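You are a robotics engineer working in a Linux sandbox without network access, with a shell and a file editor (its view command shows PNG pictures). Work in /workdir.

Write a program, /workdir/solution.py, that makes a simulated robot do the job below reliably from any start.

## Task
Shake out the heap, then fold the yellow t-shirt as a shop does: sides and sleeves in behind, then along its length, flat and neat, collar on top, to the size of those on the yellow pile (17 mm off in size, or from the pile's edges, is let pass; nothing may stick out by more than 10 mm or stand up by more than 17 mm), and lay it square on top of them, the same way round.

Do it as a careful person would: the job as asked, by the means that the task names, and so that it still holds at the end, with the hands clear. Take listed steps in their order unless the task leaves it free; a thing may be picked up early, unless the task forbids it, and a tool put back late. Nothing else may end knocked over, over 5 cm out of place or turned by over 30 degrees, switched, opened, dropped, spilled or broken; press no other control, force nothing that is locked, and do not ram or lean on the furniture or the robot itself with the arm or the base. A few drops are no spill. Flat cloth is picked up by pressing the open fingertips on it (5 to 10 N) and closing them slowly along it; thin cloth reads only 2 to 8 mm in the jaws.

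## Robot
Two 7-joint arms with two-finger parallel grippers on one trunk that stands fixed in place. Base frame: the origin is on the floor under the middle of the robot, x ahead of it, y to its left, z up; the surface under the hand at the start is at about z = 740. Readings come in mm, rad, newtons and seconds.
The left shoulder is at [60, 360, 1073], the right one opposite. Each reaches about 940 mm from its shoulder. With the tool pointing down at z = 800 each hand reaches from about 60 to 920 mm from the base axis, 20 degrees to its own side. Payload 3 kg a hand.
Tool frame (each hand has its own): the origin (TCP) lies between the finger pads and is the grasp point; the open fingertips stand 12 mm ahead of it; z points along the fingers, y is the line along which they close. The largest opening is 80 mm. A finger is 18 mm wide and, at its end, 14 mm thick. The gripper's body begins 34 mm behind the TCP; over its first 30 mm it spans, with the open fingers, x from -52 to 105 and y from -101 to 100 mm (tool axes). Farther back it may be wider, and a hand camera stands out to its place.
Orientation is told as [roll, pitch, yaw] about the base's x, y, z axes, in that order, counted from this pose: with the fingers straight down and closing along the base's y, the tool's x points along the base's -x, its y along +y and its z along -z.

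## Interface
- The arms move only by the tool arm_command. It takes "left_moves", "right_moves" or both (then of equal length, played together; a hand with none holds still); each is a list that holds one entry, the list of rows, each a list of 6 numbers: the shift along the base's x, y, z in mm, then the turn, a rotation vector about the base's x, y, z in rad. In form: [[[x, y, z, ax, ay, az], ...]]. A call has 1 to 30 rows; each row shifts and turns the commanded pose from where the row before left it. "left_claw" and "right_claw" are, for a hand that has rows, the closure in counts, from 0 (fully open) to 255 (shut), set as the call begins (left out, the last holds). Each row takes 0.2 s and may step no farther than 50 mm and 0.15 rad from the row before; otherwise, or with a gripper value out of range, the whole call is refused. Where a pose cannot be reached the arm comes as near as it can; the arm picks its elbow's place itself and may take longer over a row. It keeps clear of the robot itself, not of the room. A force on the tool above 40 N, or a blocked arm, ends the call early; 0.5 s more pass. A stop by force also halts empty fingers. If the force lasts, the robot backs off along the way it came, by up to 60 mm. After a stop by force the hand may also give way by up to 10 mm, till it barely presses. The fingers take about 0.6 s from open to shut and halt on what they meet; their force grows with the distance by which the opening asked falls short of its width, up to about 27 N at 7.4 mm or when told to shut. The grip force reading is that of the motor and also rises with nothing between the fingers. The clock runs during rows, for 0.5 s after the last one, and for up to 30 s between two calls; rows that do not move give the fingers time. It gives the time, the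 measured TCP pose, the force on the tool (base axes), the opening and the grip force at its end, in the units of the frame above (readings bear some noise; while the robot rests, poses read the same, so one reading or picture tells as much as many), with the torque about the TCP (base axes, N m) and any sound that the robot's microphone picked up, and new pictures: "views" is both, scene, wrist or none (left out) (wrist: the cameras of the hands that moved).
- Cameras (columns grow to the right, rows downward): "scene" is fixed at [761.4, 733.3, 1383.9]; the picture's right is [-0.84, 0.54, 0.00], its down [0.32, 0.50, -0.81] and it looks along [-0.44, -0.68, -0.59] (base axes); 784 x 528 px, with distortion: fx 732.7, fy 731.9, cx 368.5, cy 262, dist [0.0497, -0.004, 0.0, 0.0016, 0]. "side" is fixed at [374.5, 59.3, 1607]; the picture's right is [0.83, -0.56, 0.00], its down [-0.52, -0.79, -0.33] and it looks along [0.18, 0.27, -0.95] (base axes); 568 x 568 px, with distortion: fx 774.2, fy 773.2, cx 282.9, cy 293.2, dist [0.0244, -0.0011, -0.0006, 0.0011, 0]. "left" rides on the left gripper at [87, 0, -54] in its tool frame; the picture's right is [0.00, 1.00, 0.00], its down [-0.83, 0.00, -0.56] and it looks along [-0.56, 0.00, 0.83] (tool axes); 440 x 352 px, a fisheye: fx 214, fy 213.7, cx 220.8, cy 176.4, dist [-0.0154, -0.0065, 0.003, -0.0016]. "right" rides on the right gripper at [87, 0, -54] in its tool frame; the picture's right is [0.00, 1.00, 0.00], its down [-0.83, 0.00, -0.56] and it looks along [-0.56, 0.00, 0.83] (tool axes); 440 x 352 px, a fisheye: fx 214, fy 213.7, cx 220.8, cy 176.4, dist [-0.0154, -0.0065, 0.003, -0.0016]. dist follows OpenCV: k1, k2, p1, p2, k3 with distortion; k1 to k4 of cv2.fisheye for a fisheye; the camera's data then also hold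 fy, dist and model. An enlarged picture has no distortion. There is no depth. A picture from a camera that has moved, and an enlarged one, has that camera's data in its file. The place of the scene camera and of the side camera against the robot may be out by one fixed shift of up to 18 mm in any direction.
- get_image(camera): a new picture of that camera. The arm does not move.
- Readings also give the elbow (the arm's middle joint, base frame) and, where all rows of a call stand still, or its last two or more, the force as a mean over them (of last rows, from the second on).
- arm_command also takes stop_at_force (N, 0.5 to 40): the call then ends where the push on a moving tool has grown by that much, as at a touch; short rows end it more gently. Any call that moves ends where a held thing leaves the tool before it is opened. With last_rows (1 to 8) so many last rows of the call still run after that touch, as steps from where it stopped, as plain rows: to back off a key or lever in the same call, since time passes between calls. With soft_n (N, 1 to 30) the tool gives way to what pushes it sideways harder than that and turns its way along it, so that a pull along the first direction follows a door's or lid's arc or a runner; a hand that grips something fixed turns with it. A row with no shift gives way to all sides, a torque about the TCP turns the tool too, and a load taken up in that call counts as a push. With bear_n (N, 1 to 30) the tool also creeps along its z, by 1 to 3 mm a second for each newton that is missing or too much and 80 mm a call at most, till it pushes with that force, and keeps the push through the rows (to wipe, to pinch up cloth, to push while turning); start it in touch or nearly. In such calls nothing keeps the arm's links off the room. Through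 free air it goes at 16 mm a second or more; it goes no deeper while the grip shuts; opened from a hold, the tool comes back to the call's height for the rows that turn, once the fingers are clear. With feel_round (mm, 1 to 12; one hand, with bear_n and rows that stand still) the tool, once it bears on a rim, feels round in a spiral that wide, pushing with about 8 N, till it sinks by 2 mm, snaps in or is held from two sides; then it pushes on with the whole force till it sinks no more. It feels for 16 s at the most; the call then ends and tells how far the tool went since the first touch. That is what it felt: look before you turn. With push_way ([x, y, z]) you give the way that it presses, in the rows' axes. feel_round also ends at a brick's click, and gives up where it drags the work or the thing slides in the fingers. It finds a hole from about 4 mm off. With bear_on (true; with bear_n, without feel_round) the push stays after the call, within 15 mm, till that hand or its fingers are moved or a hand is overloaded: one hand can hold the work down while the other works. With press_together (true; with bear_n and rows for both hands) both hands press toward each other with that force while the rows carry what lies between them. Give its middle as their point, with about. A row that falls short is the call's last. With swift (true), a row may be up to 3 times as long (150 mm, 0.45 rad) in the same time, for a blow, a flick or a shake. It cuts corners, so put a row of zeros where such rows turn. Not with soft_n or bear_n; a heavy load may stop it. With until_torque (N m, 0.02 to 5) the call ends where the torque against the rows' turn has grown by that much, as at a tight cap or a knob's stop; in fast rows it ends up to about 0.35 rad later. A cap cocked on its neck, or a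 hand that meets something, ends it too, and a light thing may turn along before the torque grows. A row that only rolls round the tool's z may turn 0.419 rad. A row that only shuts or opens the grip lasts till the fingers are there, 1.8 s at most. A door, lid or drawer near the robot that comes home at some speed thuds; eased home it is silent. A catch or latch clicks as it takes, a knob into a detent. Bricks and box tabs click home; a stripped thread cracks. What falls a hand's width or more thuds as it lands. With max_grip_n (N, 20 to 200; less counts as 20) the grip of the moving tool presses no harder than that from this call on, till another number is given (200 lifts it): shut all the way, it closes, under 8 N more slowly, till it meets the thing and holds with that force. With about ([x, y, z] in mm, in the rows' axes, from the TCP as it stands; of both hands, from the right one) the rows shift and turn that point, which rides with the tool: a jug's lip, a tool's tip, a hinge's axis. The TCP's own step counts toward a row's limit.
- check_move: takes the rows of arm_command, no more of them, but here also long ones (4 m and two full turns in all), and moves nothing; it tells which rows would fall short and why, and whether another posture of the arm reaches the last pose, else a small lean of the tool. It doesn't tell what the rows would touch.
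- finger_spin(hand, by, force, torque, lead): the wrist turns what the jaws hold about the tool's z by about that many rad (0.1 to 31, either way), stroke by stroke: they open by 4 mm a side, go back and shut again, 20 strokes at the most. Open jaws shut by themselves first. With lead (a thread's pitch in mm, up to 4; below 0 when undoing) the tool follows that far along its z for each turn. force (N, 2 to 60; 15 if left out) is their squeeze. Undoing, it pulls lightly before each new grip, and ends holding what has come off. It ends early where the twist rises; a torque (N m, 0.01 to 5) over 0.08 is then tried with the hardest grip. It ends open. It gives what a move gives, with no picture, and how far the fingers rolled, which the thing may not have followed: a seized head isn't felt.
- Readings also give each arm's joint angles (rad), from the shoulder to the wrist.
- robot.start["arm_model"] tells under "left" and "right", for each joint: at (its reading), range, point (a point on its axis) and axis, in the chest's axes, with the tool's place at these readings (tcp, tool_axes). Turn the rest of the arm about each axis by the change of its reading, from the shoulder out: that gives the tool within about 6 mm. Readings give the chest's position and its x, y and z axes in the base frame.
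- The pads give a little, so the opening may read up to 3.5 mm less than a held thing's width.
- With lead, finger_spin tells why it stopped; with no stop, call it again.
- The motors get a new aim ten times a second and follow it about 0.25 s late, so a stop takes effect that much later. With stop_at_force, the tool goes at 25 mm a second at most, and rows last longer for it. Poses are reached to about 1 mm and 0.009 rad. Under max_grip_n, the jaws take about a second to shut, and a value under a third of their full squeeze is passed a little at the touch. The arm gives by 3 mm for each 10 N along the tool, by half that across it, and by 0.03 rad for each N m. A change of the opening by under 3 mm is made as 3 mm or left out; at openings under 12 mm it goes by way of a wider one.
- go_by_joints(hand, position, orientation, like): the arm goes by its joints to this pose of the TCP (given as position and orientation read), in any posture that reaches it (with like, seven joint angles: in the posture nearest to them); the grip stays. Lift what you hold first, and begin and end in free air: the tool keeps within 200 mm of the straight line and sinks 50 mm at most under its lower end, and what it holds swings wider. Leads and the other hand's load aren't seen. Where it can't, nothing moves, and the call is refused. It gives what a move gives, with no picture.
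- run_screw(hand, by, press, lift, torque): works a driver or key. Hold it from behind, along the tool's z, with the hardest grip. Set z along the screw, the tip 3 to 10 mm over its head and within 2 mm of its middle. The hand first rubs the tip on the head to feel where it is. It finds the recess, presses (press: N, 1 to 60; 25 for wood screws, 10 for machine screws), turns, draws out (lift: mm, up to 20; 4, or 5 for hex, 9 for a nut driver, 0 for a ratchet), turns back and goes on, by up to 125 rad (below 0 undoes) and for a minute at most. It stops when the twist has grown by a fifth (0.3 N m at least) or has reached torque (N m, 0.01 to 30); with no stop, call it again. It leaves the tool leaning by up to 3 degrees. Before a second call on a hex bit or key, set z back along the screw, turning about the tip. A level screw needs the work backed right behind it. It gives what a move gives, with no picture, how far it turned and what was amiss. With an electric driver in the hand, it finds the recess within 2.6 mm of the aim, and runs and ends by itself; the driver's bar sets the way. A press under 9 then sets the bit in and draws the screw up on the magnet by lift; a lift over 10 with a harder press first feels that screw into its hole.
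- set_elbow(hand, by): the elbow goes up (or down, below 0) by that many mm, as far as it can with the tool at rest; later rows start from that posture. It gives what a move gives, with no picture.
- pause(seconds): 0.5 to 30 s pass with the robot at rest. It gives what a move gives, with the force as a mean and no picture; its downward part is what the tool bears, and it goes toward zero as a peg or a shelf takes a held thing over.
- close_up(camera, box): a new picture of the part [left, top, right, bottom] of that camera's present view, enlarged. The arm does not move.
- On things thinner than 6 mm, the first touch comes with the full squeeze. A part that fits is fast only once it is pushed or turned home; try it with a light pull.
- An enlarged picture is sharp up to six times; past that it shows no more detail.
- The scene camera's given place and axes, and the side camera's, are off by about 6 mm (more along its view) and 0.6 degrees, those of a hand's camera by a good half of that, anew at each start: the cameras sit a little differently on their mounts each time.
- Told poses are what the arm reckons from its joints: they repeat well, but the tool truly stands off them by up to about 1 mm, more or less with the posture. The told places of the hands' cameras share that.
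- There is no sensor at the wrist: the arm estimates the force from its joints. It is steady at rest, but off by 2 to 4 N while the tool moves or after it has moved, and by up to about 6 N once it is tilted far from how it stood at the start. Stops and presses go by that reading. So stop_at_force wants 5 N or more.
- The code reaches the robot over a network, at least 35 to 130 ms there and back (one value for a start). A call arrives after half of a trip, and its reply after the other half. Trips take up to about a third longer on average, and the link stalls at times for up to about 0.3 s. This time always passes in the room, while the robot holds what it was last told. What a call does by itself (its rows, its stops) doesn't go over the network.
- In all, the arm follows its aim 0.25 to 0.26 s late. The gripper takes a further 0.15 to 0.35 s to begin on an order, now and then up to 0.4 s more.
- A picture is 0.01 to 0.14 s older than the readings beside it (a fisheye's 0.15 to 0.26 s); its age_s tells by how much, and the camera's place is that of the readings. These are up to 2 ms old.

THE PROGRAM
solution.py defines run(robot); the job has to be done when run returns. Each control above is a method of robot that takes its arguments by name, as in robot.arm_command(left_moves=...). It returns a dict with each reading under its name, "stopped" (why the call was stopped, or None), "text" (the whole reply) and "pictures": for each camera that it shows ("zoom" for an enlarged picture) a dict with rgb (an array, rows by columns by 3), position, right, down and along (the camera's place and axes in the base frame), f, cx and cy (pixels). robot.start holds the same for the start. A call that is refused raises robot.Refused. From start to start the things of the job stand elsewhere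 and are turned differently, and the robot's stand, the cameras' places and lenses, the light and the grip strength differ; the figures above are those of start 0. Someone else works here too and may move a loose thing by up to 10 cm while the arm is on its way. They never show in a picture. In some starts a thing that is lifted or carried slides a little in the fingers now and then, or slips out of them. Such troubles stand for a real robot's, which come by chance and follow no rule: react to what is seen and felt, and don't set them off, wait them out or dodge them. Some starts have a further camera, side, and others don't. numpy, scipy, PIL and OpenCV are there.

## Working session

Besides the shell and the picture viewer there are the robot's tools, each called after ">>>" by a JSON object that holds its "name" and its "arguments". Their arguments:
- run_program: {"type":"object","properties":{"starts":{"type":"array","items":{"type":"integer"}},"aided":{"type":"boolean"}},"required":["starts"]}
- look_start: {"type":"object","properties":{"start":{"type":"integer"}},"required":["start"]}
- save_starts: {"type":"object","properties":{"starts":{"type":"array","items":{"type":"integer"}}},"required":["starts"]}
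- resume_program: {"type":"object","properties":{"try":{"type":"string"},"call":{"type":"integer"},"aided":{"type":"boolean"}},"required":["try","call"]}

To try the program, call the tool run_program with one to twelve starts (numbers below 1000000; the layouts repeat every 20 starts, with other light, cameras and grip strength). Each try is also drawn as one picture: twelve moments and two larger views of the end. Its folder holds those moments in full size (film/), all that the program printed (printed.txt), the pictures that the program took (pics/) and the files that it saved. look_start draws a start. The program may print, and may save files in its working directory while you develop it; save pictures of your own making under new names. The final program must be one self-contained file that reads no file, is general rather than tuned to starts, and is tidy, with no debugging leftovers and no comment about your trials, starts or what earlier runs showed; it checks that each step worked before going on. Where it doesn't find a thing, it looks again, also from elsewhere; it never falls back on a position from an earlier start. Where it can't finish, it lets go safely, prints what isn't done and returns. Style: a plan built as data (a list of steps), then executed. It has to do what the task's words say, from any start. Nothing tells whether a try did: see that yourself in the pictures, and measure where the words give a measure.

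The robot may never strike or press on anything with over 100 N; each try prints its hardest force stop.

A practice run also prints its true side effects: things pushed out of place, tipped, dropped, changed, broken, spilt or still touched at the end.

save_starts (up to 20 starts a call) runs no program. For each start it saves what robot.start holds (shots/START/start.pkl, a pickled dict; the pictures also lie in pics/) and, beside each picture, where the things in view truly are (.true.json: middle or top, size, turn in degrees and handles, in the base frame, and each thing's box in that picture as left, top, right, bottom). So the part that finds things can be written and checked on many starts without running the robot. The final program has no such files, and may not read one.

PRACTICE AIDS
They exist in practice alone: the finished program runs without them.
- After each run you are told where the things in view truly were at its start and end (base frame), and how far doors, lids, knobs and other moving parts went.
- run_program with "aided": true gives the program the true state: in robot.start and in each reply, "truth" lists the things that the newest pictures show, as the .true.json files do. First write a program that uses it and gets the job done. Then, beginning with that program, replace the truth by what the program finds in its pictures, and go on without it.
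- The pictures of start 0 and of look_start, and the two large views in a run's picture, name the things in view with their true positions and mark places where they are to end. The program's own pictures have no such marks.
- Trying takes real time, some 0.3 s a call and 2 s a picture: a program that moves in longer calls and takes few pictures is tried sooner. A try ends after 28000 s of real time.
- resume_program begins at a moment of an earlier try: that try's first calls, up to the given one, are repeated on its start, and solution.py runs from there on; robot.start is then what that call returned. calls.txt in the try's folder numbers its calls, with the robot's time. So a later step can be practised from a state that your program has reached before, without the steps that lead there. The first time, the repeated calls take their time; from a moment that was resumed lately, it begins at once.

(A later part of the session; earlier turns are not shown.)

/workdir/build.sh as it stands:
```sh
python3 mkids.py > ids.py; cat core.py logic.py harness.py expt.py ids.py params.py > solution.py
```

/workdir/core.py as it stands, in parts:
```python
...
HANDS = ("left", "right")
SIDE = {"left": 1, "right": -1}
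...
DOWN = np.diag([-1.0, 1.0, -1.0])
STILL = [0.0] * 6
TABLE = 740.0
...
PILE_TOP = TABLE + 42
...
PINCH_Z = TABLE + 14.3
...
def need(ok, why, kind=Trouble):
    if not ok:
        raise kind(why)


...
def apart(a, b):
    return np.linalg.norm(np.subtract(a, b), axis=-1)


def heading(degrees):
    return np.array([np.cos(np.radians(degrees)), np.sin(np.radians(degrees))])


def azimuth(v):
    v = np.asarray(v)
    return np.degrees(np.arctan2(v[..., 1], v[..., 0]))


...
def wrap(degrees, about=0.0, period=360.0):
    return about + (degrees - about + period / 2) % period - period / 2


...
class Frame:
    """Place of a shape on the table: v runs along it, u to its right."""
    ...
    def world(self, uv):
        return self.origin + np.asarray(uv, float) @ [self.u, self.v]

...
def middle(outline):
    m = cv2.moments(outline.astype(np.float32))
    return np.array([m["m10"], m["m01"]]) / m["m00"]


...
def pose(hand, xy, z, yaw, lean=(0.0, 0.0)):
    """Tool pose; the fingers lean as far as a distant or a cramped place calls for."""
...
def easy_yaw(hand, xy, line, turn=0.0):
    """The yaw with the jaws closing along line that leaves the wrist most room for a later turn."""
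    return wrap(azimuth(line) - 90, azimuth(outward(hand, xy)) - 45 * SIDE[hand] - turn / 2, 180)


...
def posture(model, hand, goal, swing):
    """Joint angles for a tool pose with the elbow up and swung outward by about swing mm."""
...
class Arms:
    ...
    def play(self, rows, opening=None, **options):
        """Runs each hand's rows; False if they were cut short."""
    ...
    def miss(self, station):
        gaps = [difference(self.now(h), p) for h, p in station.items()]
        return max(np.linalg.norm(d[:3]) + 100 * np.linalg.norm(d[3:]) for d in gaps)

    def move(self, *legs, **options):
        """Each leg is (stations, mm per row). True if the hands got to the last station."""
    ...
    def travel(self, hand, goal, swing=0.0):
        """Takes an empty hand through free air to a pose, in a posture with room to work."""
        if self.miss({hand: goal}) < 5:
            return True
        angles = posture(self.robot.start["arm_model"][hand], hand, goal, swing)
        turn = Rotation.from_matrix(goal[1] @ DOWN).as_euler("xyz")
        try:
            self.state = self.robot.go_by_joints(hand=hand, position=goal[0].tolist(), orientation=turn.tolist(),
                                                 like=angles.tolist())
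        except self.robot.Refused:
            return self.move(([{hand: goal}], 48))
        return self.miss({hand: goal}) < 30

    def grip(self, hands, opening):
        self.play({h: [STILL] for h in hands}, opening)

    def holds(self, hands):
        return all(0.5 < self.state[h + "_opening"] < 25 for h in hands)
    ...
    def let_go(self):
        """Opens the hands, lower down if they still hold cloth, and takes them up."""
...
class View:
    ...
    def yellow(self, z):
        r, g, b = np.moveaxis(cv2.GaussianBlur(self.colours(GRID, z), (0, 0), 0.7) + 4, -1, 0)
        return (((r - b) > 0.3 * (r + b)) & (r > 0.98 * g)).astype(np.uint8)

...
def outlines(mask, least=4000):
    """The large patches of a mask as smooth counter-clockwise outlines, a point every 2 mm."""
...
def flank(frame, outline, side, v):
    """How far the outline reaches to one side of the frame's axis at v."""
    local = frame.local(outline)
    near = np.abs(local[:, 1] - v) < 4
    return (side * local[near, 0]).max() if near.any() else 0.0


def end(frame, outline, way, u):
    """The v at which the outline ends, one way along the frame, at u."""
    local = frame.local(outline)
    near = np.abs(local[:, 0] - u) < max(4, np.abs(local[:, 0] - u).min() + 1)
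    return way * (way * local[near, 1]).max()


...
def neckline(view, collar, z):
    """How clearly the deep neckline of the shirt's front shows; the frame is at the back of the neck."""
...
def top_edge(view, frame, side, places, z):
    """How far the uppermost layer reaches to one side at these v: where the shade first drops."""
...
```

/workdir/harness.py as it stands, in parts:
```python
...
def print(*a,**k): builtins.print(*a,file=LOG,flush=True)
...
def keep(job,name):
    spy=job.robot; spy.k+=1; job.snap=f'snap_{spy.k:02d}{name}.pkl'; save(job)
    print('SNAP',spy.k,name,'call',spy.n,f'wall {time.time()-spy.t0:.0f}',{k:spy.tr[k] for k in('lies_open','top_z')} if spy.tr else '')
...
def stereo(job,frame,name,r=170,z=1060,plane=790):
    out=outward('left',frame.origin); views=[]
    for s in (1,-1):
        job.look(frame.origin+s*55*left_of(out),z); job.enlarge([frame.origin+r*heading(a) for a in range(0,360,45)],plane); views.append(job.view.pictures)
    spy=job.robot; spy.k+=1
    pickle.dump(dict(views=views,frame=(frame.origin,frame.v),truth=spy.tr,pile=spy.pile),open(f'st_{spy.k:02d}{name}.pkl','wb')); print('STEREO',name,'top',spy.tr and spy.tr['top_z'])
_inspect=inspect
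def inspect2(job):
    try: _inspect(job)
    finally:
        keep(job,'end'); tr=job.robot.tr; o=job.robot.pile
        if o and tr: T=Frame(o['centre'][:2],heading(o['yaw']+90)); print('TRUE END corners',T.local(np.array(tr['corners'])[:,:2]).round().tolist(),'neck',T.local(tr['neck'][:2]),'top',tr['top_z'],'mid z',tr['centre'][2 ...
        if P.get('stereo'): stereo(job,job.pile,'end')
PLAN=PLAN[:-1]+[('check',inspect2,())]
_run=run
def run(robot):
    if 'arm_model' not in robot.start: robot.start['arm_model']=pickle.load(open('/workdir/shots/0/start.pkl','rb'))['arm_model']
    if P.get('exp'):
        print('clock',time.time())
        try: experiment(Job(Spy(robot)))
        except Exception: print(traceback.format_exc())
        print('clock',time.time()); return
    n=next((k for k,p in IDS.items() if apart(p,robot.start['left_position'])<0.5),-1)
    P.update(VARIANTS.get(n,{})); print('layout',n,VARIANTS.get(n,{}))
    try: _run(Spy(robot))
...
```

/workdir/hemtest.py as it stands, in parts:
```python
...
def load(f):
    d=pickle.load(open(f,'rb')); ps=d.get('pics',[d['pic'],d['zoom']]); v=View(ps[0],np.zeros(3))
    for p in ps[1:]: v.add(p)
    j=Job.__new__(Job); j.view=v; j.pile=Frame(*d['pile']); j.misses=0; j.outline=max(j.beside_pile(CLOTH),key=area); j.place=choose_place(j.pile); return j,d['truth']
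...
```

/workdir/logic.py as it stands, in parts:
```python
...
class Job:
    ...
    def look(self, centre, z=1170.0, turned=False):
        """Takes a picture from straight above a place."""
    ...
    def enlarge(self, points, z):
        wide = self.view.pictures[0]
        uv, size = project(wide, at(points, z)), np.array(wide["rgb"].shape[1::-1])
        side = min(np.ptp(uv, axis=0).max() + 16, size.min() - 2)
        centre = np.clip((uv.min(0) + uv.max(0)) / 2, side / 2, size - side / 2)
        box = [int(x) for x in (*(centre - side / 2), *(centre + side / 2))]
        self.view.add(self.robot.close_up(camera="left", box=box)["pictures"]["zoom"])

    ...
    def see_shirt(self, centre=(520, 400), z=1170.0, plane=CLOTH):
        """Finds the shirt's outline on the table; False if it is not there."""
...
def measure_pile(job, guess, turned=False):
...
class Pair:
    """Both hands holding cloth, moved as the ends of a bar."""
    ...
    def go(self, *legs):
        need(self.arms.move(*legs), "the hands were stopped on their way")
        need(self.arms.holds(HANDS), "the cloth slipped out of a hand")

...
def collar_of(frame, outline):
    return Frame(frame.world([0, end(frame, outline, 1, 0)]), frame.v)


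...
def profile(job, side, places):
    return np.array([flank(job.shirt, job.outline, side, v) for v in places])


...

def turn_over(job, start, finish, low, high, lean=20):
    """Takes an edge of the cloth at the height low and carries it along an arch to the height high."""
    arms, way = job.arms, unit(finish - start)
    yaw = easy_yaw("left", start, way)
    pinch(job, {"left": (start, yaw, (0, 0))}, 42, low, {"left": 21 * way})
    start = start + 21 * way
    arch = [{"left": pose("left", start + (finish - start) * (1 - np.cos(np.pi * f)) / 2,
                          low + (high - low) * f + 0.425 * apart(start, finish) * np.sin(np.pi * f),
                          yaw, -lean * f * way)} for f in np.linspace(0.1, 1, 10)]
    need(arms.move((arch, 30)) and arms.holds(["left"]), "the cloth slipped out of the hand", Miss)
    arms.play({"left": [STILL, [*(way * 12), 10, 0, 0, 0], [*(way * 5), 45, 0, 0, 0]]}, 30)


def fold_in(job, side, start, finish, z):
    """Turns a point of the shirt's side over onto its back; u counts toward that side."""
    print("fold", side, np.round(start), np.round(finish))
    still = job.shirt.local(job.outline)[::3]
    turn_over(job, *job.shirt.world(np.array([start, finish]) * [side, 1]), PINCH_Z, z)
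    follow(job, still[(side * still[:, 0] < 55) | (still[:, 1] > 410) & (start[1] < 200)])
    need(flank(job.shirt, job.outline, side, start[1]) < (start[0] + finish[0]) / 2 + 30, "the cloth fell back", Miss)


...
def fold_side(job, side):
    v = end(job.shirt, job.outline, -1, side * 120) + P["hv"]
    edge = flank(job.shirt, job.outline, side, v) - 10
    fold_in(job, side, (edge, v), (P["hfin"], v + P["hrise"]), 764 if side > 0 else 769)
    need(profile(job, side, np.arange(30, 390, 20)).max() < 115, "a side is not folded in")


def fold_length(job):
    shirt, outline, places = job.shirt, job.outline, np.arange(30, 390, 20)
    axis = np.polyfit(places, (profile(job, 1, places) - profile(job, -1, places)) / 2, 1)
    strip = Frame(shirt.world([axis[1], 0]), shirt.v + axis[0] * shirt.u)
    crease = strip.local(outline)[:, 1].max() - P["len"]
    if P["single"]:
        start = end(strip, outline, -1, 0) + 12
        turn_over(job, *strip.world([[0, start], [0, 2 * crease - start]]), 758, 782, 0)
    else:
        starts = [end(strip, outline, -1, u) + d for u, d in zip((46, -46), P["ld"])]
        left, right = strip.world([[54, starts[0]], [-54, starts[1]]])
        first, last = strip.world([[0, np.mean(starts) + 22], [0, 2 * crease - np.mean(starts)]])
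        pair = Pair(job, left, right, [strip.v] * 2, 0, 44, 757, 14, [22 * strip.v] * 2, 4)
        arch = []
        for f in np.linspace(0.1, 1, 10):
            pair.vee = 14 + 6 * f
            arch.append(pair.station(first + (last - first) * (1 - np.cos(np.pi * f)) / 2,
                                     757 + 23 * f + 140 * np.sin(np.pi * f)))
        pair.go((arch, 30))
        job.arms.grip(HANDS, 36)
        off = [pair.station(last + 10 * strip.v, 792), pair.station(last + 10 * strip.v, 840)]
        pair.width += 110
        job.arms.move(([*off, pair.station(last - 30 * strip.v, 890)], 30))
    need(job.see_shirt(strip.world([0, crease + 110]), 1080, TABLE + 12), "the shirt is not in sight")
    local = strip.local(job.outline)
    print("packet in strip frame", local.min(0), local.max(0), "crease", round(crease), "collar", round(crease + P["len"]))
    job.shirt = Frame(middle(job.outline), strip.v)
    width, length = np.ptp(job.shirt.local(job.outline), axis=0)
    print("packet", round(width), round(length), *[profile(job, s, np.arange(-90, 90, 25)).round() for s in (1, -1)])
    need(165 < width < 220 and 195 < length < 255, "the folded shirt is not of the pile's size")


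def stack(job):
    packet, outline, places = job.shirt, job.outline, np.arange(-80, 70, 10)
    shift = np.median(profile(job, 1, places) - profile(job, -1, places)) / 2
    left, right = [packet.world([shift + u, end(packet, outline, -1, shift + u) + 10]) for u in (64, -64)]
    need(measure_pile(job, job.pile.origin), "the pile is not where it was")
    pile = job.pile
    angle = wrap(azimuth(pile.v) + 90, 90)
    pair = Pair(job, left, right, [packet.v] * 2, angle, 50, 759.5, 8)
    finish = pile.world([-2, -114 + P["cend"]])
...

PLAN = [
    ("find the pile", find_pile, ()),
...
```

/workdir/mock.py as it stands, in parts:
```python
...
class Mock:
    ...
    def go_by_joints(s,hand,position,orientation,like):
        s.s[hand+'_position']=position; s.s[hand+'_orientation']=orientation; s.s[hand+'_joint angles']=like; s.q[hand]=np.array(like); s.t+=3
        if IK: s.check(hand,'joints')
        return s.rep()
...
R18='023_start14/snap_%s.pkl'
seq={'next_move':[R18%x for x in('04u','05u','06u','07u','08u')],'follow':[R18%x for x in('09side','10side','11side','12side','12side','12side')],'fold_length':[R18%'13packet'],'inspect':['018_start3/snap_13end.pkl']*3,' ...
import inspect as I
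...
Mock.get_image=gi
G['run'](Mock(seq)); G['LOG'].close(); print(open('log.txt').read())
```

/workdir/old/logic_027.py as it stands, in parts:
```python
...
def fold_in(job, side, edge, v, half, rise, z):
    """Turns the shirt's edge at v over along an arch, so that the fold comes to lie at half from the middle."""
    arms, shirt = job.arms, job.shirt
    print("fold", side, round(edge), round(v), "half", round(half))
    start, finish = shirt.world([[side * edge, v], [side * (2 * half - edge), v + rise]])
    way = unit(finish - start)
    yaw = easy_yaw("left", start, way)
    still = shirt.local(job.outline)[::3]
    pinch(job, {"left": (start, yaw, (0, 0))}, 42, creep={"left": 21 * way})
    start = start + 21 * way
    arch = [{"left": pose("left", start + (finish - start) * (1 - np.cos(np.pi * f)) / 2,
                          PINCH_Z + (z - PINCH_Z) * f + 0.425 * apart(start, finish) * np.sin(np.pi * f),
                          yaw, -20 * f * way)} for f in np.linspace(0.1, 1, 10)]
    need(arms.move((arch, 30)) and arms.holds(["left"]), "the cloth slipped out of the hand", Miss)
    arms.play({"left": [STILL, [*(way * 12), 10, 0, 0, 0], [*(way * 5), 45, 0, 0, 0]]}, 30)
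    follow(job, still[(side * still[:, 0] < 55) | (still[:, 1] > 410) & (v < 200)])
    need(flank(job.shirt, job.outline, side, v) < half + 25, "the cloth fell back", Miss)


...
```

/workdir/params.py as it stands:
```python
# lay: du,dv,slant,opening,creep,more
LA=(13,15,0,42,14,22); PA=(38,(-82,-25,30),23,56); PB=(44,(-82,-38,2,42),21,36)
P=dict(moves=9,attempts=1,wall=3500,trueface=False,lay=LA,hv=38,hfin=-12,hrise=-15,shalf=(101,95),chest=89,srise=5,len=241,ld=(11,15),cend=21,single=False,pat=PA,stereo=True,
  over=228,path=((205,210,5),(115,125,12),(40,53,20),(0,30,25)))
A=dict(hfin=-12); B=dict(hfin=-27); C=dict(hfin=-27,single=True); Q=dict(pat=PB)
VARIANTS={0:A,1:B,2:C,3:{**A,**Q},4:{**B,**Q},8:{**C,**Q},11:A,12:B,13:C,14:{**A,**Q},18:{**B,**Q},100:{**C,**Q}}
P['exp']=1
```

```bash
cd /workdir && cp core.py old/core_032.py && cp logic.py old/logic_032.py && python3 - <<'EOF'
import re
c=open('core.py').read()
old=c[c.index('        angles = posture(self.robot.start["arm_model"][hand], hand, goal, swing)'):c.index('    def grip(self')]
new='''        turn = Rotation.from_matrix(goal[1] @ DOWN).as_euler("xyz")
        for elbow in (swing, -60.0):
            angles = posture(self.robot.start["arm_model"][hand], hand, goal, elbow)
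            try:
                self.state = self.robot.go_by_joints(hand=hand, position=goal[0].tolist(),
                                                     orientation=turn.tolist(), like=angles.tolist())
            except self.robot.Refused:
                continue
            return self.miss({hand: goal}) < 30
        return self.move(([{hand: goal}], 48))

'''
c=c.replace(old,new); open('core.py','w').write(c)
l=open('logic.py').read()
l=l.replace('def turn_over(job, start, finish, low, high, lean=20):','def turn_over(job, start, finish, high):')
l=l.replace('"""Takes an edge of the cloth at the height low and carries it along an arch to the height high."""','"""Takes an edge of the cloth and carries it along an arch to the height high."""')
l=l.replace('42, low, {"left": 21 * way})','42, PINCH_Z, {"left": 21 * way})')
l=l.replace('low + (high - low) * f + 0.425','PINCH_Z + (high - PINCH_Z) * f + 0.425').replace('-lean * f * way','-20 * f * way')
l=l.replace('* [side, 1]), PINCH_Z, z)','* [side, 1]), z)').replace('(P["hfin"], v','(P["hfin"][side < 0], v')
a=l.index('def fold_length'); b=l.index('PLAN = [')
l=l[:a]+'''def fold_length(job):
    shirt, outline, places = job.shirt, job.outline, np.arange(150, 390, 20)
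    axis = np.polyfit(places, (profile(job, 1, places) - profile(job, -1, places)) / 2, 1)
    strip = Frame(shirt.world([axis[1], 0]), shirt.v + axis[0] * shirt.u)
    crease = strip.local(outline)[:, 1].max() - P["len"]
    aside = np.mean([s * flank(strip, outline, s, v) for s in (1, -1) for v in (35, 55, 75)])
    starts = [end(strip, outline, -1, aside + u) + d for u, d in zip((46, -46), P["ld"])]
    left, right = strip.world([[aside + 54, starts[0]], [aside - 54, starts[1]]])
    first, last = strip.world([[aside, np.mean(starts) + 22], [0, 2 * crease - np.mean(starts)]])
    pair = Pair(job, left, right, [strip.v] * 2, 0, 44, 757, 14, [22 * strip.v] * 2, 4)
    arch = []
    for f in np.linspace(0.1, 1, 10):
        pair.vee = 14 + 6 * f
        arch.append(pair.station(first + (last - first) * (1 - np.cos(np.pi * f)) / 2,
                                 757 + 23 * f + 140 * np.sin(np.pi * f)))
    pair.go((arch, 30))
    job.arms.grip(HANDS, 36)
    off = [pair.station(last + 10 * strip.v, 792), pair.station(last + 10 * strip.v, 840)]
    pair.width += 110
    job.arms.move(([*off, pair.station(last - 30 * strip.v, 890)], 30))
    need(job.see_shirt(strip.world([0, crease + 110]), 1080, TABLE + 12), "the shirt is not in sight")
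    local = strip.local(job.outline)
    print("packet in strip frame", local.min(0), local.max(0), "crease", round(crease), "aside", round(aside))
    job.shirt = Frame(middle(job.outline), strip.v)
    width, length = np.ptp(job.shirt.local(job.outline), axis=0)
    print("packet", round(width), round(length), *[profile(job, s, np.arange(-90, 90, 25)).round() for s in (1, -1)])
    need(165 < width < 220 and 195 < length < 255, "the folded shirt is not of the pile's size")


def set_down(job, packet, base, skewed=False):
    """Takes the folded shirt by its fold, lets it hang and lays it on the pile from the collar on."""
    pile, angle = job.pile, wrap(azimuth(job.pile.v) + 90, 90)
    grips = [packet.world([u, end(packet, job.outline, -1, u) + 10]) for u in (64, -64)]
    pair = Pair(job, *sorted(grips, key=lambda p: -p[1]), [packet.v] * 2, angle, 50, base + 19.5, 8)
    if skewed:
        angle = pair.angle + wrap(azimuth(pile.v) - azimuth(packet.v))
    way, finish = heading(angle - 90), pile.world([-2, -114 + P["cend"]])
    up, over, z = pair.centre + 150 * packet.v, finish + P["over"] * way, PILE_TOP + 250
    lift = [pair.station(pair.centre + along * packet.v, base + height) for along, height in ((20, 70), (110, 180))]
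    lift += [pair.station(up + (over - up) * f, z, pair.angle + (angle - pair.angle) * f) for f in np.linspace(0, 1, 5)]
    pair.go((lift, 30))
    pair.go(([pair.station(finish + along * way, PILE_TOP + height, angle, lean * way)
              for along, height, lean in P["path"]], 25))
    job.arms.play({h: [STILL, [*(-15 * way), 10, 0, 0, 0], [*(-10 * way), 45, 0, 0, 0]] for h in HANDS}, 40)
    job.arms.play({h: [[*(-20 * s * pile.u), 30, 0, 0, 0]] * 3 for h, s in SIDE.items()})


def stack(job):
    need(measure_pile(job, job.pile.origin), "the pile is not where it was")
    places = np.arange(-80, 70, 10)
    shift = np.median(profile(job, 1, places) - profile(job, -1, places)) / 2
    set_down(job, Frame(job.shirt.world([shift, 0]), job.shirt.v), TABLE)


def restack(job):
    pile, (seen, top) = job.pile, survey(job)
    axis = np.polyfit(FLANKS, (top[0] - top[1]) / 2, 1)
    set_down(job, Frame(pile.world([axis[1], 0]), pile.v + axis[0] * pile.u), PILE_TOP, True)


def square(job):
    """Pushes both sides of the shirt in line with the pile's, with the shut fingers."""
    arms, pile = job.arms, job.pile

    def station(v, half, height):
        poses = {}
        for hand, s in SIDE.items():
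            xy, yaw = pile.world([-s * half, v]), azimuth(pile.v) - 90 * s
            upright = -pose(hand, xy, PILE_TOP, yaw)[1][2, 2]
            poses[hand] = pose(hand, xy, PILE_TOP + height + 12 * upright + 14 * np.sqrt(max(1 - upright ** 2, 0)), yaw)
        return poses

    for hand, goal in station(60, 160, 120).items():
        need(arms.travel(hand, goal, {"left": 170, "right": 60}[hand]), "a hand could not get over the pile")
    legs = [([station(60, 135, 40)], 40)]
    for v in (60, 10, -45):
        legs += [([station(v, 128, 2)], 30), ([station(v, P["sq"], 2)] * 2, 10), ([station(v, 128, 2)], 30)]
    need(arms.move(*legs, ([station(-45, 150, 110)], 40), opening=0), "the hands were stopped on their way")


def pat(job):
    """Presses the air out of the shirt with the open fingertips."""
    arms, pile = job.arms, job.pile
    yaw = easy_yaw("right", pile.origin, pile.u)
    places = pile.world([(44, -82), (-44, -82), (-44, -38), (44, -38), (44, 2), (-44, 2), (-44, 42), (44, 42),
                         (0, 25), (0, -15)])
    need(arms.travel("left", pose("left", (450, 450), 1050, 0))
         and arms.travel("right", pose("right", places[0], PILE_TOP + 135, yaw)), "a hand could not get over the pile")
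    for xy in places:
        above, down = ({"right": pose("right", xy, PILE_TOP + height, yaw)} for height in (66, P["depth"]))
        arms.move(([above], 45), ([down], 16), opening=36)
        arms.move(([above], 45))


FLANKS = np.arange(-90.0, 61.0, 5.0)


def survey(job):
    """How far the shirt on the pile reaches to either side along its flanks: in all, and its uppermost layer."""
    pile, z = job.pile, PILE_TOP + 10
    job.look(pile.origin, 1080)
    job.enlarge([pile.origin + 190 * heading(a) for a in range(0, 360, 45)], PILE_TOP)
    found = outlines(job.view.yellow(z))
    need(found, "the pile is not in sight")
    job.outline = min(found, key=lambda o: apart(middle(o), pile.origin))
    seen = np.array([[flank(pile, job.outline, s, v) for v in FLANKS] for s in (1, -1)])
    return seen, np.minimum([top_edge(job.view, pile, s, FLANKS, z) for s in (1, -1)], seen)


def inspect(job):
    pile, (seen, top) = job.pile, survey(job)
    local = pile.local(job.outline)
    outer = np.array([local.max(0), -local.min(0)]) - 1.5 - [[94.5, 108.5], [94.5, 120.5]]
    inner = np.median(top, axis=1) - 1.5 - 94.5
    off = np.abs(np.r_[outer.ravel(), outer.sum(0), inner]).max()
    out = max((outer[:, 0] - inner).max(), ((seen - top + 3) * (seen > 93)).max())
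    neck = neckline(job.view, collar_of(pile, job.outline), PILE_TOP + 25)
    axis = np.polyfit(FLANKS, (top[0] - top[1]) / 2, 1)
    print("final off %.1f out %.1f neck %.3f slope %.1f mid %.1f" % (off, out, neck, 200 * axis[0], axis[1]), outer.ravel(), inner)
    need(neck > 0.055, "the collar is not on top")
    need(out < 10, "something sticks out")
    need(off < 17, "it is not square on the pile")


'''+l[b:]
open('logic.py','w').write(l)
h=open('harness.py').read()
a=h.index('_inspect=inspect'); b=h.index('_run=run')
h=h[:a]+'''_inspect=inspect
def inspect2(job,name='end'):
    try: _inspect(job)
    finally:
        keep(job,name); tr=job.robot.tr; o=job.robot.pile
        if o and tr: T=Frame(o['centre'][:2],heading(o['yaw']+90)); print('TRUE END',name,'corners',T.local(np.array(tr['corners'])[:,:2]).round().tolist(),'neck',T.local(tr['neck'][:2]),'top',tr['top_z'],'mid z',tr['centre'][2],'pile',o['centre'],o['yaw'])
        if P.get('stereo') and name=='end': stereo(job,job.pile,'end')
def trials(job):
    name='Aend'
    for op in P['ops']:
        try: inspect2(job,name)
        except Trouble as t: print('  ->',t)
        print('OP',op); name=op[:2]+'end'
        try: globals()[op](job)
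        except Trouble as t: print('Could not',op,t); job.arms.let_go()
    inspect2(job)
PLAN=PLAN[:-2]+[('check',trials,())]
'''+h[b:]
open('harness.py','w').write(h)
open('expt.py','w').write('')
open('params.py','w').write('''P=dict(moves=9,attempts=1,wall=4200,trueface=False,lay=(13,15,0,42,14,22),hv=38,hfin=(-3,9),hrise=-15,shalf=(101,95),chest=89,srise=5,len=241,ld=(11,15),cend=21,stereo=True,
  over=228,path=((205,210,5),(115,125,12),(40,53,20),(0,30,25)),depth=19,sq=95,ops=('square','restack','pat'))
R=dict(ops=('restack','square','pat')); F=dict(hfin=(20,20),srise=-10); N=dict(hfin=(-25,-25))
VARIANTS={0:{},1:R,2:{},3:R,4:{},8:R,11:{},12:R,13:{},14:F,18:F,100:{**N,**R}}
''')
EOF
sed -i "s/'inspect':\['018_start3\/snap_13end.pkl'\]\*3/'survey':['018_start3\/snap_13end.pkl']*9/" mock.py
sh build.sh && python3 mock.py ik | grep -E "IK|Could|Trace|Error|Not|final|OP|->" ; for p in "(737,41),(1,.55)" "(737,41),(1,-.45)" "(570,-64),(1,.55)" "(570,41),(1,-.45)"; do echo $p; PILE=$p python3 mock.py ik | grep -E "IK|Trace|Error|OP" | cut -c1-150; done
```

```text
final off 86.8 out 33.0 neck 0.175 slope 13.5 mid -7.8 [-14.7 -78.6  11.9  86.8] [-20.5  -7. ]
  -> something sticks out
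OP square
final off 86.8 out 33.0 neck 0.175 slope 13.5 mid -7.8 [-14.7 -78.6  11.9  86.8] [-20.5  -7. ]
  -> something sticks out
OP restack
final off 86.8 out 33.0 neck 0.175 slope 13.5 mid -7.8 [-14.7 -78.6  11.9  86.8] [-20.5  -7. ]
  -> something sticks out
OP pat
final off 86.8 out 33.0 neck 0.175 slope 13.5 mid -7.8 [-14.7 -78.6  11.9  86.8] [-20.5  -7. ]
Could not check: something sticks out.
Not done: check
(737,41),(1,.55)
Traceback (most recent call last):
IndexError: pop from empty list
(737,41),(1,-.45)
Traceback (most recent call last):
IndexError: pop from empty list
(570,-64),(1,.55)
Traceback (most recent call last):
IndexError: pop from empty list
(570,41),(1,-.45)
Traceback (most recent call last):
IndexError: pop from empty list
```

```bash
cd /workdir && cat > tmp/iksq.py <<'EOF'
import sys; sys.argv.append('ik')
s=open('/workdir/mock.py').read(); exec(s[:s.index("G['run'](Mock")])
import json,glob
G['print']=print
for n in range(20):
    tr=None
    for f in glob.glob(f'/workdir/shots/{n}/pics/*.true.json'):
        j=json.load(open(f)); j=j if isinstance(j,list) else j.get('things',[])
        for o in j:
            if o['name'].startswith('folded') and o['centre'][2]>765: tr=o
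    job=G['Job'](Mock({})); F=G['Frame']; job.pile=F(tr['centre'][:2],G['heading'](tr['yaw']+90))
    print(n,job.pile.origin.round(),round(tr['yaw']+90))
    job.outline=G['evenly'](job.pile.world(G['FOLDED']),2.)
    G['square'](job); G['set_down'](job,job.pile,782.,True); G['pat'](job)
EOF
python3 tmp/iksq.py 2>&1 | cut -c1-140 | head -80
```

```text
0 [695.  14.] 30
1 [657. -64.] -3
2 [620.  41.] -9
3 [568. -47.] 7
4 [569. -55.] 13
5 [593. -59.] 0
   IK miss 2 right [ 475. -181.  957.] [1. 2. 6.] 8.0 [-0.4  0.1  1.   2.3  2.6 -0.4 -3.6]
6 [712. -33.] -15
7 [689. -18.] -10
8 [582. -11.] -25
9 [607. -16.] 26
10 [737.  36.] -3
11 [702. -45.] 7
12 [710. -38.] 24
13 [648. -12.] -12
14 [633. -37.] 7
15 [687. -15.] 12
16 [583. -14.] -24
17 [654. -49.] 13
18 [691. -46.] -5
19 [593.  -8.] 16
```

>>> {"name": "run_program", "arguments": {"starts": [0,1,2,3,4,8,11,12,13,14,18,100], "aided": true}}

```text
start 0: the program ran to its end; ended at 430 s after 213 calls; force stops 0; side effects: none; picture: runs/033_start0/film.png
truly, at the start (base frame, mm): yellow t-shirt middle [595.0, 261.0, 767.0], its own corners (two of the hem, then the upper outer ends) [[605.0, 256.0, 741.0], [572.0, 305.0, 741.0], [550.0, 339.0, 742.0], [645.0, 184.0, 741.0]], the middle of its top edge [599.0, 369.0, 743.0], 25% lying open; folded yellow t-shirt middle [695.0, 14.0, 771.0], turned -60.0 degrees
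truly, at the end (base frame, mm): yellow t-shirt middle [695.0, 20.0, 792.0], its own corners (two of the hem, then the upper outer ends) [[755.0, 93.0, 793.0], [807.0, 49.0, 780.0], [744.0, 0.0, 790.0], [692.0, 63.0, 790.0]], the middle of its top edge [778.0, 84.0, 789.0], 29% lying open; folded yellow t-shirt middle [695.0, 14.0, 771.0], turned -60.0 degrees; folded yellow t-shirt middle [701.0, 18.0, 750.0], turned -62.0 degrees

start 1: the program ran to its end; ended at 364 s after 186 calls; force stops 0; side effects: none; picture: runs/033_start1/film.png
truly, at the start (base frame, mm): yellow t-shirt middle [599.0, 285.0, 767.0], its own corners (two of the hem, then the upper outer ends) [[604.0, 294.0, 741.0], [554.0, 263.0, 741.0], [519.0, 244.0, 742.0], [679.0, 331.0, 741.0]], the middle of its top edge [492.0, 294.0, 743.0], 24% lying open; folded yellow t-shirt middle [657.0, -64.0, 771.0], turned -93.0 degrees; folded yellow t-shirt middle [667.0, -64.0, 750.0], turned -96.0 degrees
truly, at the end (base frame, mm): yellow t-shirt middle [656.0, -64.0, 793.0], its own corners (two of the hem, then the upper outer ends) [[746.0, -41.0, 785.0], [726.0, -85.0, 790.0], [688.0, -97.0, 791.0], [687.0, -42.0, 792.0]], the middle of its top edge [768.0, -84.0, 777.0], 28% lying open; folded yellow t-shirt middle [650.0, -63.0, 771.0], turned -94.0 degrees; folded yellow t-shirt middle [660.0, -64.0, 750.0], turned -96.0 degrees

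start 2: the program ran to its end; ended at 362 s after 188 calls; force stops 0; side effects: none; picture: runs/033_start2/film.png
truly, at the start (base frame, mm): yellow t-shirt middle [601.0, 281.0, 767.0], its own corners (two of the hem, then the upper outer ends) [[608.0, 289.0, 741.0], [552.0, 271.0, 741.0], [514.0, 259.0, 742.0], [689.0, 308.0, 741.0]], the middle of its top edge [499.0, 314.0, 743.0], 24% lying open; folded yellow t-shirt middle [620.0, 41.0, 771.0], turned -99.0 degrees; folded yellow t-shirt middle [630.0, 37.0, 750.0], turned -101.0 degrees
truly, at the end (base frame, mm): yellow t-shirt middle [626.0, 51.0, 793.0], its own corners (two of the hem, then the upper outer ends) [[716.0, 130.0, 777.0], [681.0, 13.0, 789.0], [651.0, 6.0, 790.0], [668.0, 40.0, 792.0]], the middle of its top edge [742.0, 46.0, 763.0], 28% lying open; folded yellow t-shirt middle [614.0, 43.0, 771.0], turned -97.0 degrees; folded yellow t-shirt middle [624.0, 39.0, 750.0], turned -100.0 degrees

start 3: the program ran to its end; ended at 382 s after 186 calls; force stops 0; side effects: none; picture: runs/033_start3/film.png
truly, at the start (base frame, mm): yellow t-shirt middle [596.0, 288.0, 767.0], its own corners (two of the hem, then the upper outer ends) [[599.0, 298.0, 741.0], [558.0, 255.0, 741.0], [530.0, 227.0, 742.0], [661.0, 353.0, 741.0]], the middle of its top edge [490.0, 268.0, 743.0], 25% lying open; folded yellow t-shirt middle [568.0, -47.0, 771.0], turned -83.0 degrees; folded yellow t-shirt middle [580.0, -38.0, 750.0], turned -86.0 degrees
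truly, at the end (base frame, mm): yellow t-shirt middle [563.0, -49.0, 793.0], its own corners (two of the hem, then the upper outer ends) [[662.0, 4.0, 786.0], [666.0, -64.0, 785.0], [607.0, -88.0, 797.0], [596.0, -29.0, 790.0]], the middle of its top edge [667.0, -45.0, 783.0], 26% lying open; folded yellow t-shirt middle [559.0, -50.0, 771.0], turned -84.0 degrees; folded yellow t-shirt middle [571.0, -42.0, 750.0], turned -87.0 degrees

start 4: the program ran to its end; ended at 381 s after 186 calls; force stops 0; side effects: none; picture: runs/033_start4/film.png
truly, at the start (base frame, mm): yellow t-shirt middle [586.0, 258.0, 767.0], its own corners (two of the hem, then the upper outer ends) [[592.0, 249.0, 741.0], [590.0, 308.0, 741.0], [590.0, 348.0, 742.0], [587.0, 166.0, 741.0]], the middle of its top edge [647.0, 347.0, 743.0], 24% lying open; folded yellow t-shirt middle [569.0, -55.0, 771.0], turned -77.0 degrees; folded yellow t-shirt middle [579.0, -43.0, 750.0], turned -79.0 degrees
truly, at the end (base frame, mm): yellow t-shirt middle [565.0, -51.0, 793.0], its own corners (two of the hem, then the upper outer ends) [[653.0, -16.0, 785.0], [658.0, -53.0, 790.0], [600.0, -82.0, 790.0], [585.0, -22.0, 791.0]], the middle of its top edge [673.0, -28.0, 783.0], 28% lying open; folded yellow t-shirt middle [566.0, -57.0, 771.0], turned -78.0 degrees; folded yellow t-shirt middle [576.0, -45.0, 750.0], turned -81.0 degrees

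start 8: the program ran to its end; ended at 371 s after 186 calls; force stops 0; side effects: none; picture: runs/033_start8/film.png
truly, at the start (base frame, mm): yellow t-shirt middle [602.0, 277.0, 767.0], its own corners (two of the hem, then the upper outer ends) [[611.0, 283.0, 741.0], [552.0, 278.0, 741.0], [512.0, 276.0, 742.0], [694.0, 283.0, 741.0]], the middle of its top edge [510.0, 333.0, 743.0], 24% lying open; folded yellow t-shirt middle [582.0, -11.0, 771.0], turned -115.0 degrees; folded yellow t-shirt middle [591.0, -6.0, 750.0], turned -118.0 degrees
truly, at the end (base frame, mm): yellow t-shirt middle [583.0, -11.0, 793.0], its own corners (two of the hem, then the upper outer ends) [[685.0, 15.0, 785.0], [628.0, -74.0, 789.0], [587.0, -50.0, 790.0], [605.0, -11.0, 799.0]], the middle of its top edge [684.0, -74.0, 772.0], 29% lying open; folded yellow t-shirt middle [582.0, -11.0, 771.0], turned -115.0 degrees; folded yellow t-shirt middle [591.0, -6.0, 750.0], turned -118.0 degrees

start 11: the program ran to its end; ended at 342 s after 186 calls; force stops 1, the hardest at 40 N; side effects: none; picture: runs/033_start11/film.png
truly, at the start (base frame, mm): yellow t-shirt middle [568.0, 278.0, 767.0], its own corners (two of the hem, then the upper outer ends) [[558.0, 275.0, 741.0], [615.0, 262.0, 741.0], [654.0, 252.0, 742.0], [479.0, 301.0, 741.0]], the middle of its top edge [639.0, 197.0, 743.0], 25% lying open; folded yellow t-shirt middle [702.0, -45.0, 771.0], turned -83.0 degrees
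truly, at the end (base frame, mm): yellow t-shirt middle [701.0, -44.0, 792.0], its own corners (two of the hem, then the upper outer ends) [[783.0, -14.0, 787.0], [782.0, -75.0, 787.0], [745.0, -103.0, 794.0], [739.0, -45.0, 789.0]], the middle of its top edge [813.0, -26.0, 773.0], 29% lying open; folded yellow t-shirt middle [696.0, -47.0, 771.0], turned -83.0 degrees; folded yellow t-shirt middle [707.0, -38.0, 750.0], turned -86.0 degrees

start 12: the program ran to its end; ended at 367 s after 186 calls; force stops 0; side effects: none; picture: runs/033_start12/film.png
truly, at the start (base frame, mm): yellow t-shirt middle [568.0, 277.0, 767.0], its own corners (two of the hem, then the upper outer ends) [[558.0, 274.0, 741.0], [616.0, 264.0, 741.0], [655.0, 255.0, 742.0], [478.0, 296.0, 741.0]], the middle of its top edge [643.0, 200.0, 743.0], 24% lying open; folded yellow t-shirt middle [710.0, -38.0, 771.0], turned -66.0 degrees
truly, at the end (base frame, mm): yellow t-shirt middle [707.0, -31.0, 793.0], its own corners (two of the hem, then the upper outer ends) [[775.0, 61.0, 785.0], [802.0, -76.0, 786.0], [776.0, -31.0, 783.0], [708.0, 5.0, 793.0]], the middle of its top edge [805.0, 10.0, 772.0], 29% lying open; folded yellow t-shirt middle [695.0, -35.0, 771.0], turned -63.0 degrees; folded yellow t-shirt middle [705.0, -32.0, 750.0], turned -67.0 degrees

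start 13: the program ran to its end; ended at 368 s after 185 calls; force stops 0; side effects: none; picture: runs/033_start13/film.png
truly, at the start (base frame, mm): yellow t-shirt middle [597.0, 287.0, 767.0], its own corners (two of the hem, then the upper outer ends) [[601.0, 297.0, 741.0], [557.0, 258.0, 741.0], [525.0, 233.0, 742.0], [669.0, 345.0, 741.0]], the middle of its top edge [490.0, 279.0, 743.0], 25% lying open; folded yellow t-shirt middle [648.0, -12.0, 771.0], turned -102.0 degrees; folded yellow t-shirt middle [658.0, -13.0, 750.0], turned -105.0 degrees
truly, at the end (base frame, mm): yellow t-shirt middle [652.0, -10.0, 793.0], its own corners (two of the hem, then the upper outer ends) [[757.0, -3.0, 789.0], [753.0, -59.0, 786.0], [659.0, -21.0, 789.0], [696.0, 23.0, 791.0]], the middle of its top edge [751.0, -36.0, 786.0], 27% lying open; folded yellow t-shirt middle [648.0, -12.0, 771.0], turned -102.0 degrees; folded yellow t-shirt middle [658.0, -13.0, 750.0], turned -105.0 degrees

start 14: the program ran to its end; ended at 351 s after 188 calls; force stops 0; side effects: none; picture: runs/033_start14/film.png
truly, at the start (base frame, mm): yellow t-shirt middle [575.0, 288.0, 767.0], its own corners (two of the hem, then the upper outer ends) [[565.0, 293.0, 741.0], [599.0, 245.0, 741.0], [621.0, 212.0, 742.0], [523.0, 365.0, 741.0]], the middle of its top edge [573.0, 181.0, 743.0], 24% lying open; folded yellow t-shirt middle [633.0, -37.0, 771.0], turned -83.0 degrees; folded yellow t-shirt middle [644.0, -27.0, 750.0], turned -86.0 degrees
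truly, at the end (base frame, mm): yellow t-shirt middle [630.0, -29.0, 792.0], its own corners (two of the hem, then the upper outer ends) [[710.0, 71.0, 780.0], [719.0, -58.0, 788.0], [641.0, -70.0, 790.0], [655.0, 2.0, 792.0]], the middle of its top edge [741.0, -11.0, 782.0], 30% lying open; folded yellow t-shirt middle [629.0, -37.0, 771.0], turned -82.0 degrees; folded yellow t-shirt middle [641.0, -26.0, 750.0], turned -85.0 degrees

start 18: the program ran to its end; ended at 358 s after 188 calls; force stops 0; side effects: none; picture: runs/033_start18/film.png
truly, at the start (base frame, mm): yellow t-shirt middle [579.0, 291.0, 767.0], its own corners (two of the hem, then the upper outer ends) [[572.0, 299.0, 741.0], [589.0, 243.0, 741.0], [599.0, 204.0, 742.0], [555.0, 380.0, 741.0]], the middle of its top edge [543.0, 190.0, 743.0], 24% lying open; folded yellow t-shirt middle [691.0, -46.0, 771.0], turned -95.0 degrees; folded yellow t-shirt middle [701.0, -48.0, 750.0], turned -98.0 degrees
truly, at the end (base frame, mm): yellow t-shirt middle [686.0, -42.0, 794.0], its own corners (two of the hem, then the upper outer ends) [[796.0, 45.0, 781.0], [762.0, -111.0, 785.0], [689.0, -78.0, 794.0], [703.0, -6.0, 793.0]], the middle of its top edge [799.0, -49.0, 783.0], 29% lying open; folded yellow t-shirt middle [686.0, -46.0, 771.0], turned -96.0 degrees; folded yellow t-shirt middle [696.0, -48.0, 750.0], turned -98.0 degrees

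start 100: the program ran to its end; ended at 389 s after 186 calls; force stops 0; side effects: none; picture: runs/033_start100/film.png
truly, at the start (base frame, mm): yellow t-shirt middle [595.0, 262.0, 767.0], its own corners (two of the hem, then the upper outer ends) [[604.0, 257.0, 741.0], [572.0, 305.0, 741.0], [550.0, 339.0, 742.0], [645.0, 184.0, 741.0]], the middle of its top edge [599.0, 369.0, 743.0], 25% lying open; folded yellow t-shirt middle [695.0, 14.0, 771.0], turned -60.0 degrees; folded yellow t-shirt middle [701.0, 19.0, 750.0], turned -62.0 degrees
truly, at the end (base frame, mm): yellow t-shirt middle [692.0, 21.0, 793.0], its own corners (two of the hem, then the upper outer ends) [[751.0, 73.0, 790.0], [780.0, 52.0, 793.0], [743.0, 1.0, 791.0], [703.0, 46.0, 790.0]], the middle of its top edge [785.0, 80.0, 776.0], 28% lying open; folded yellow t-shirt middle [687.0, 10.0, 771.0], turned -59.0 degrees; folded yellow t-shirt middle [693.0, 15.0, 750.0], turned -61.0 degrees
```

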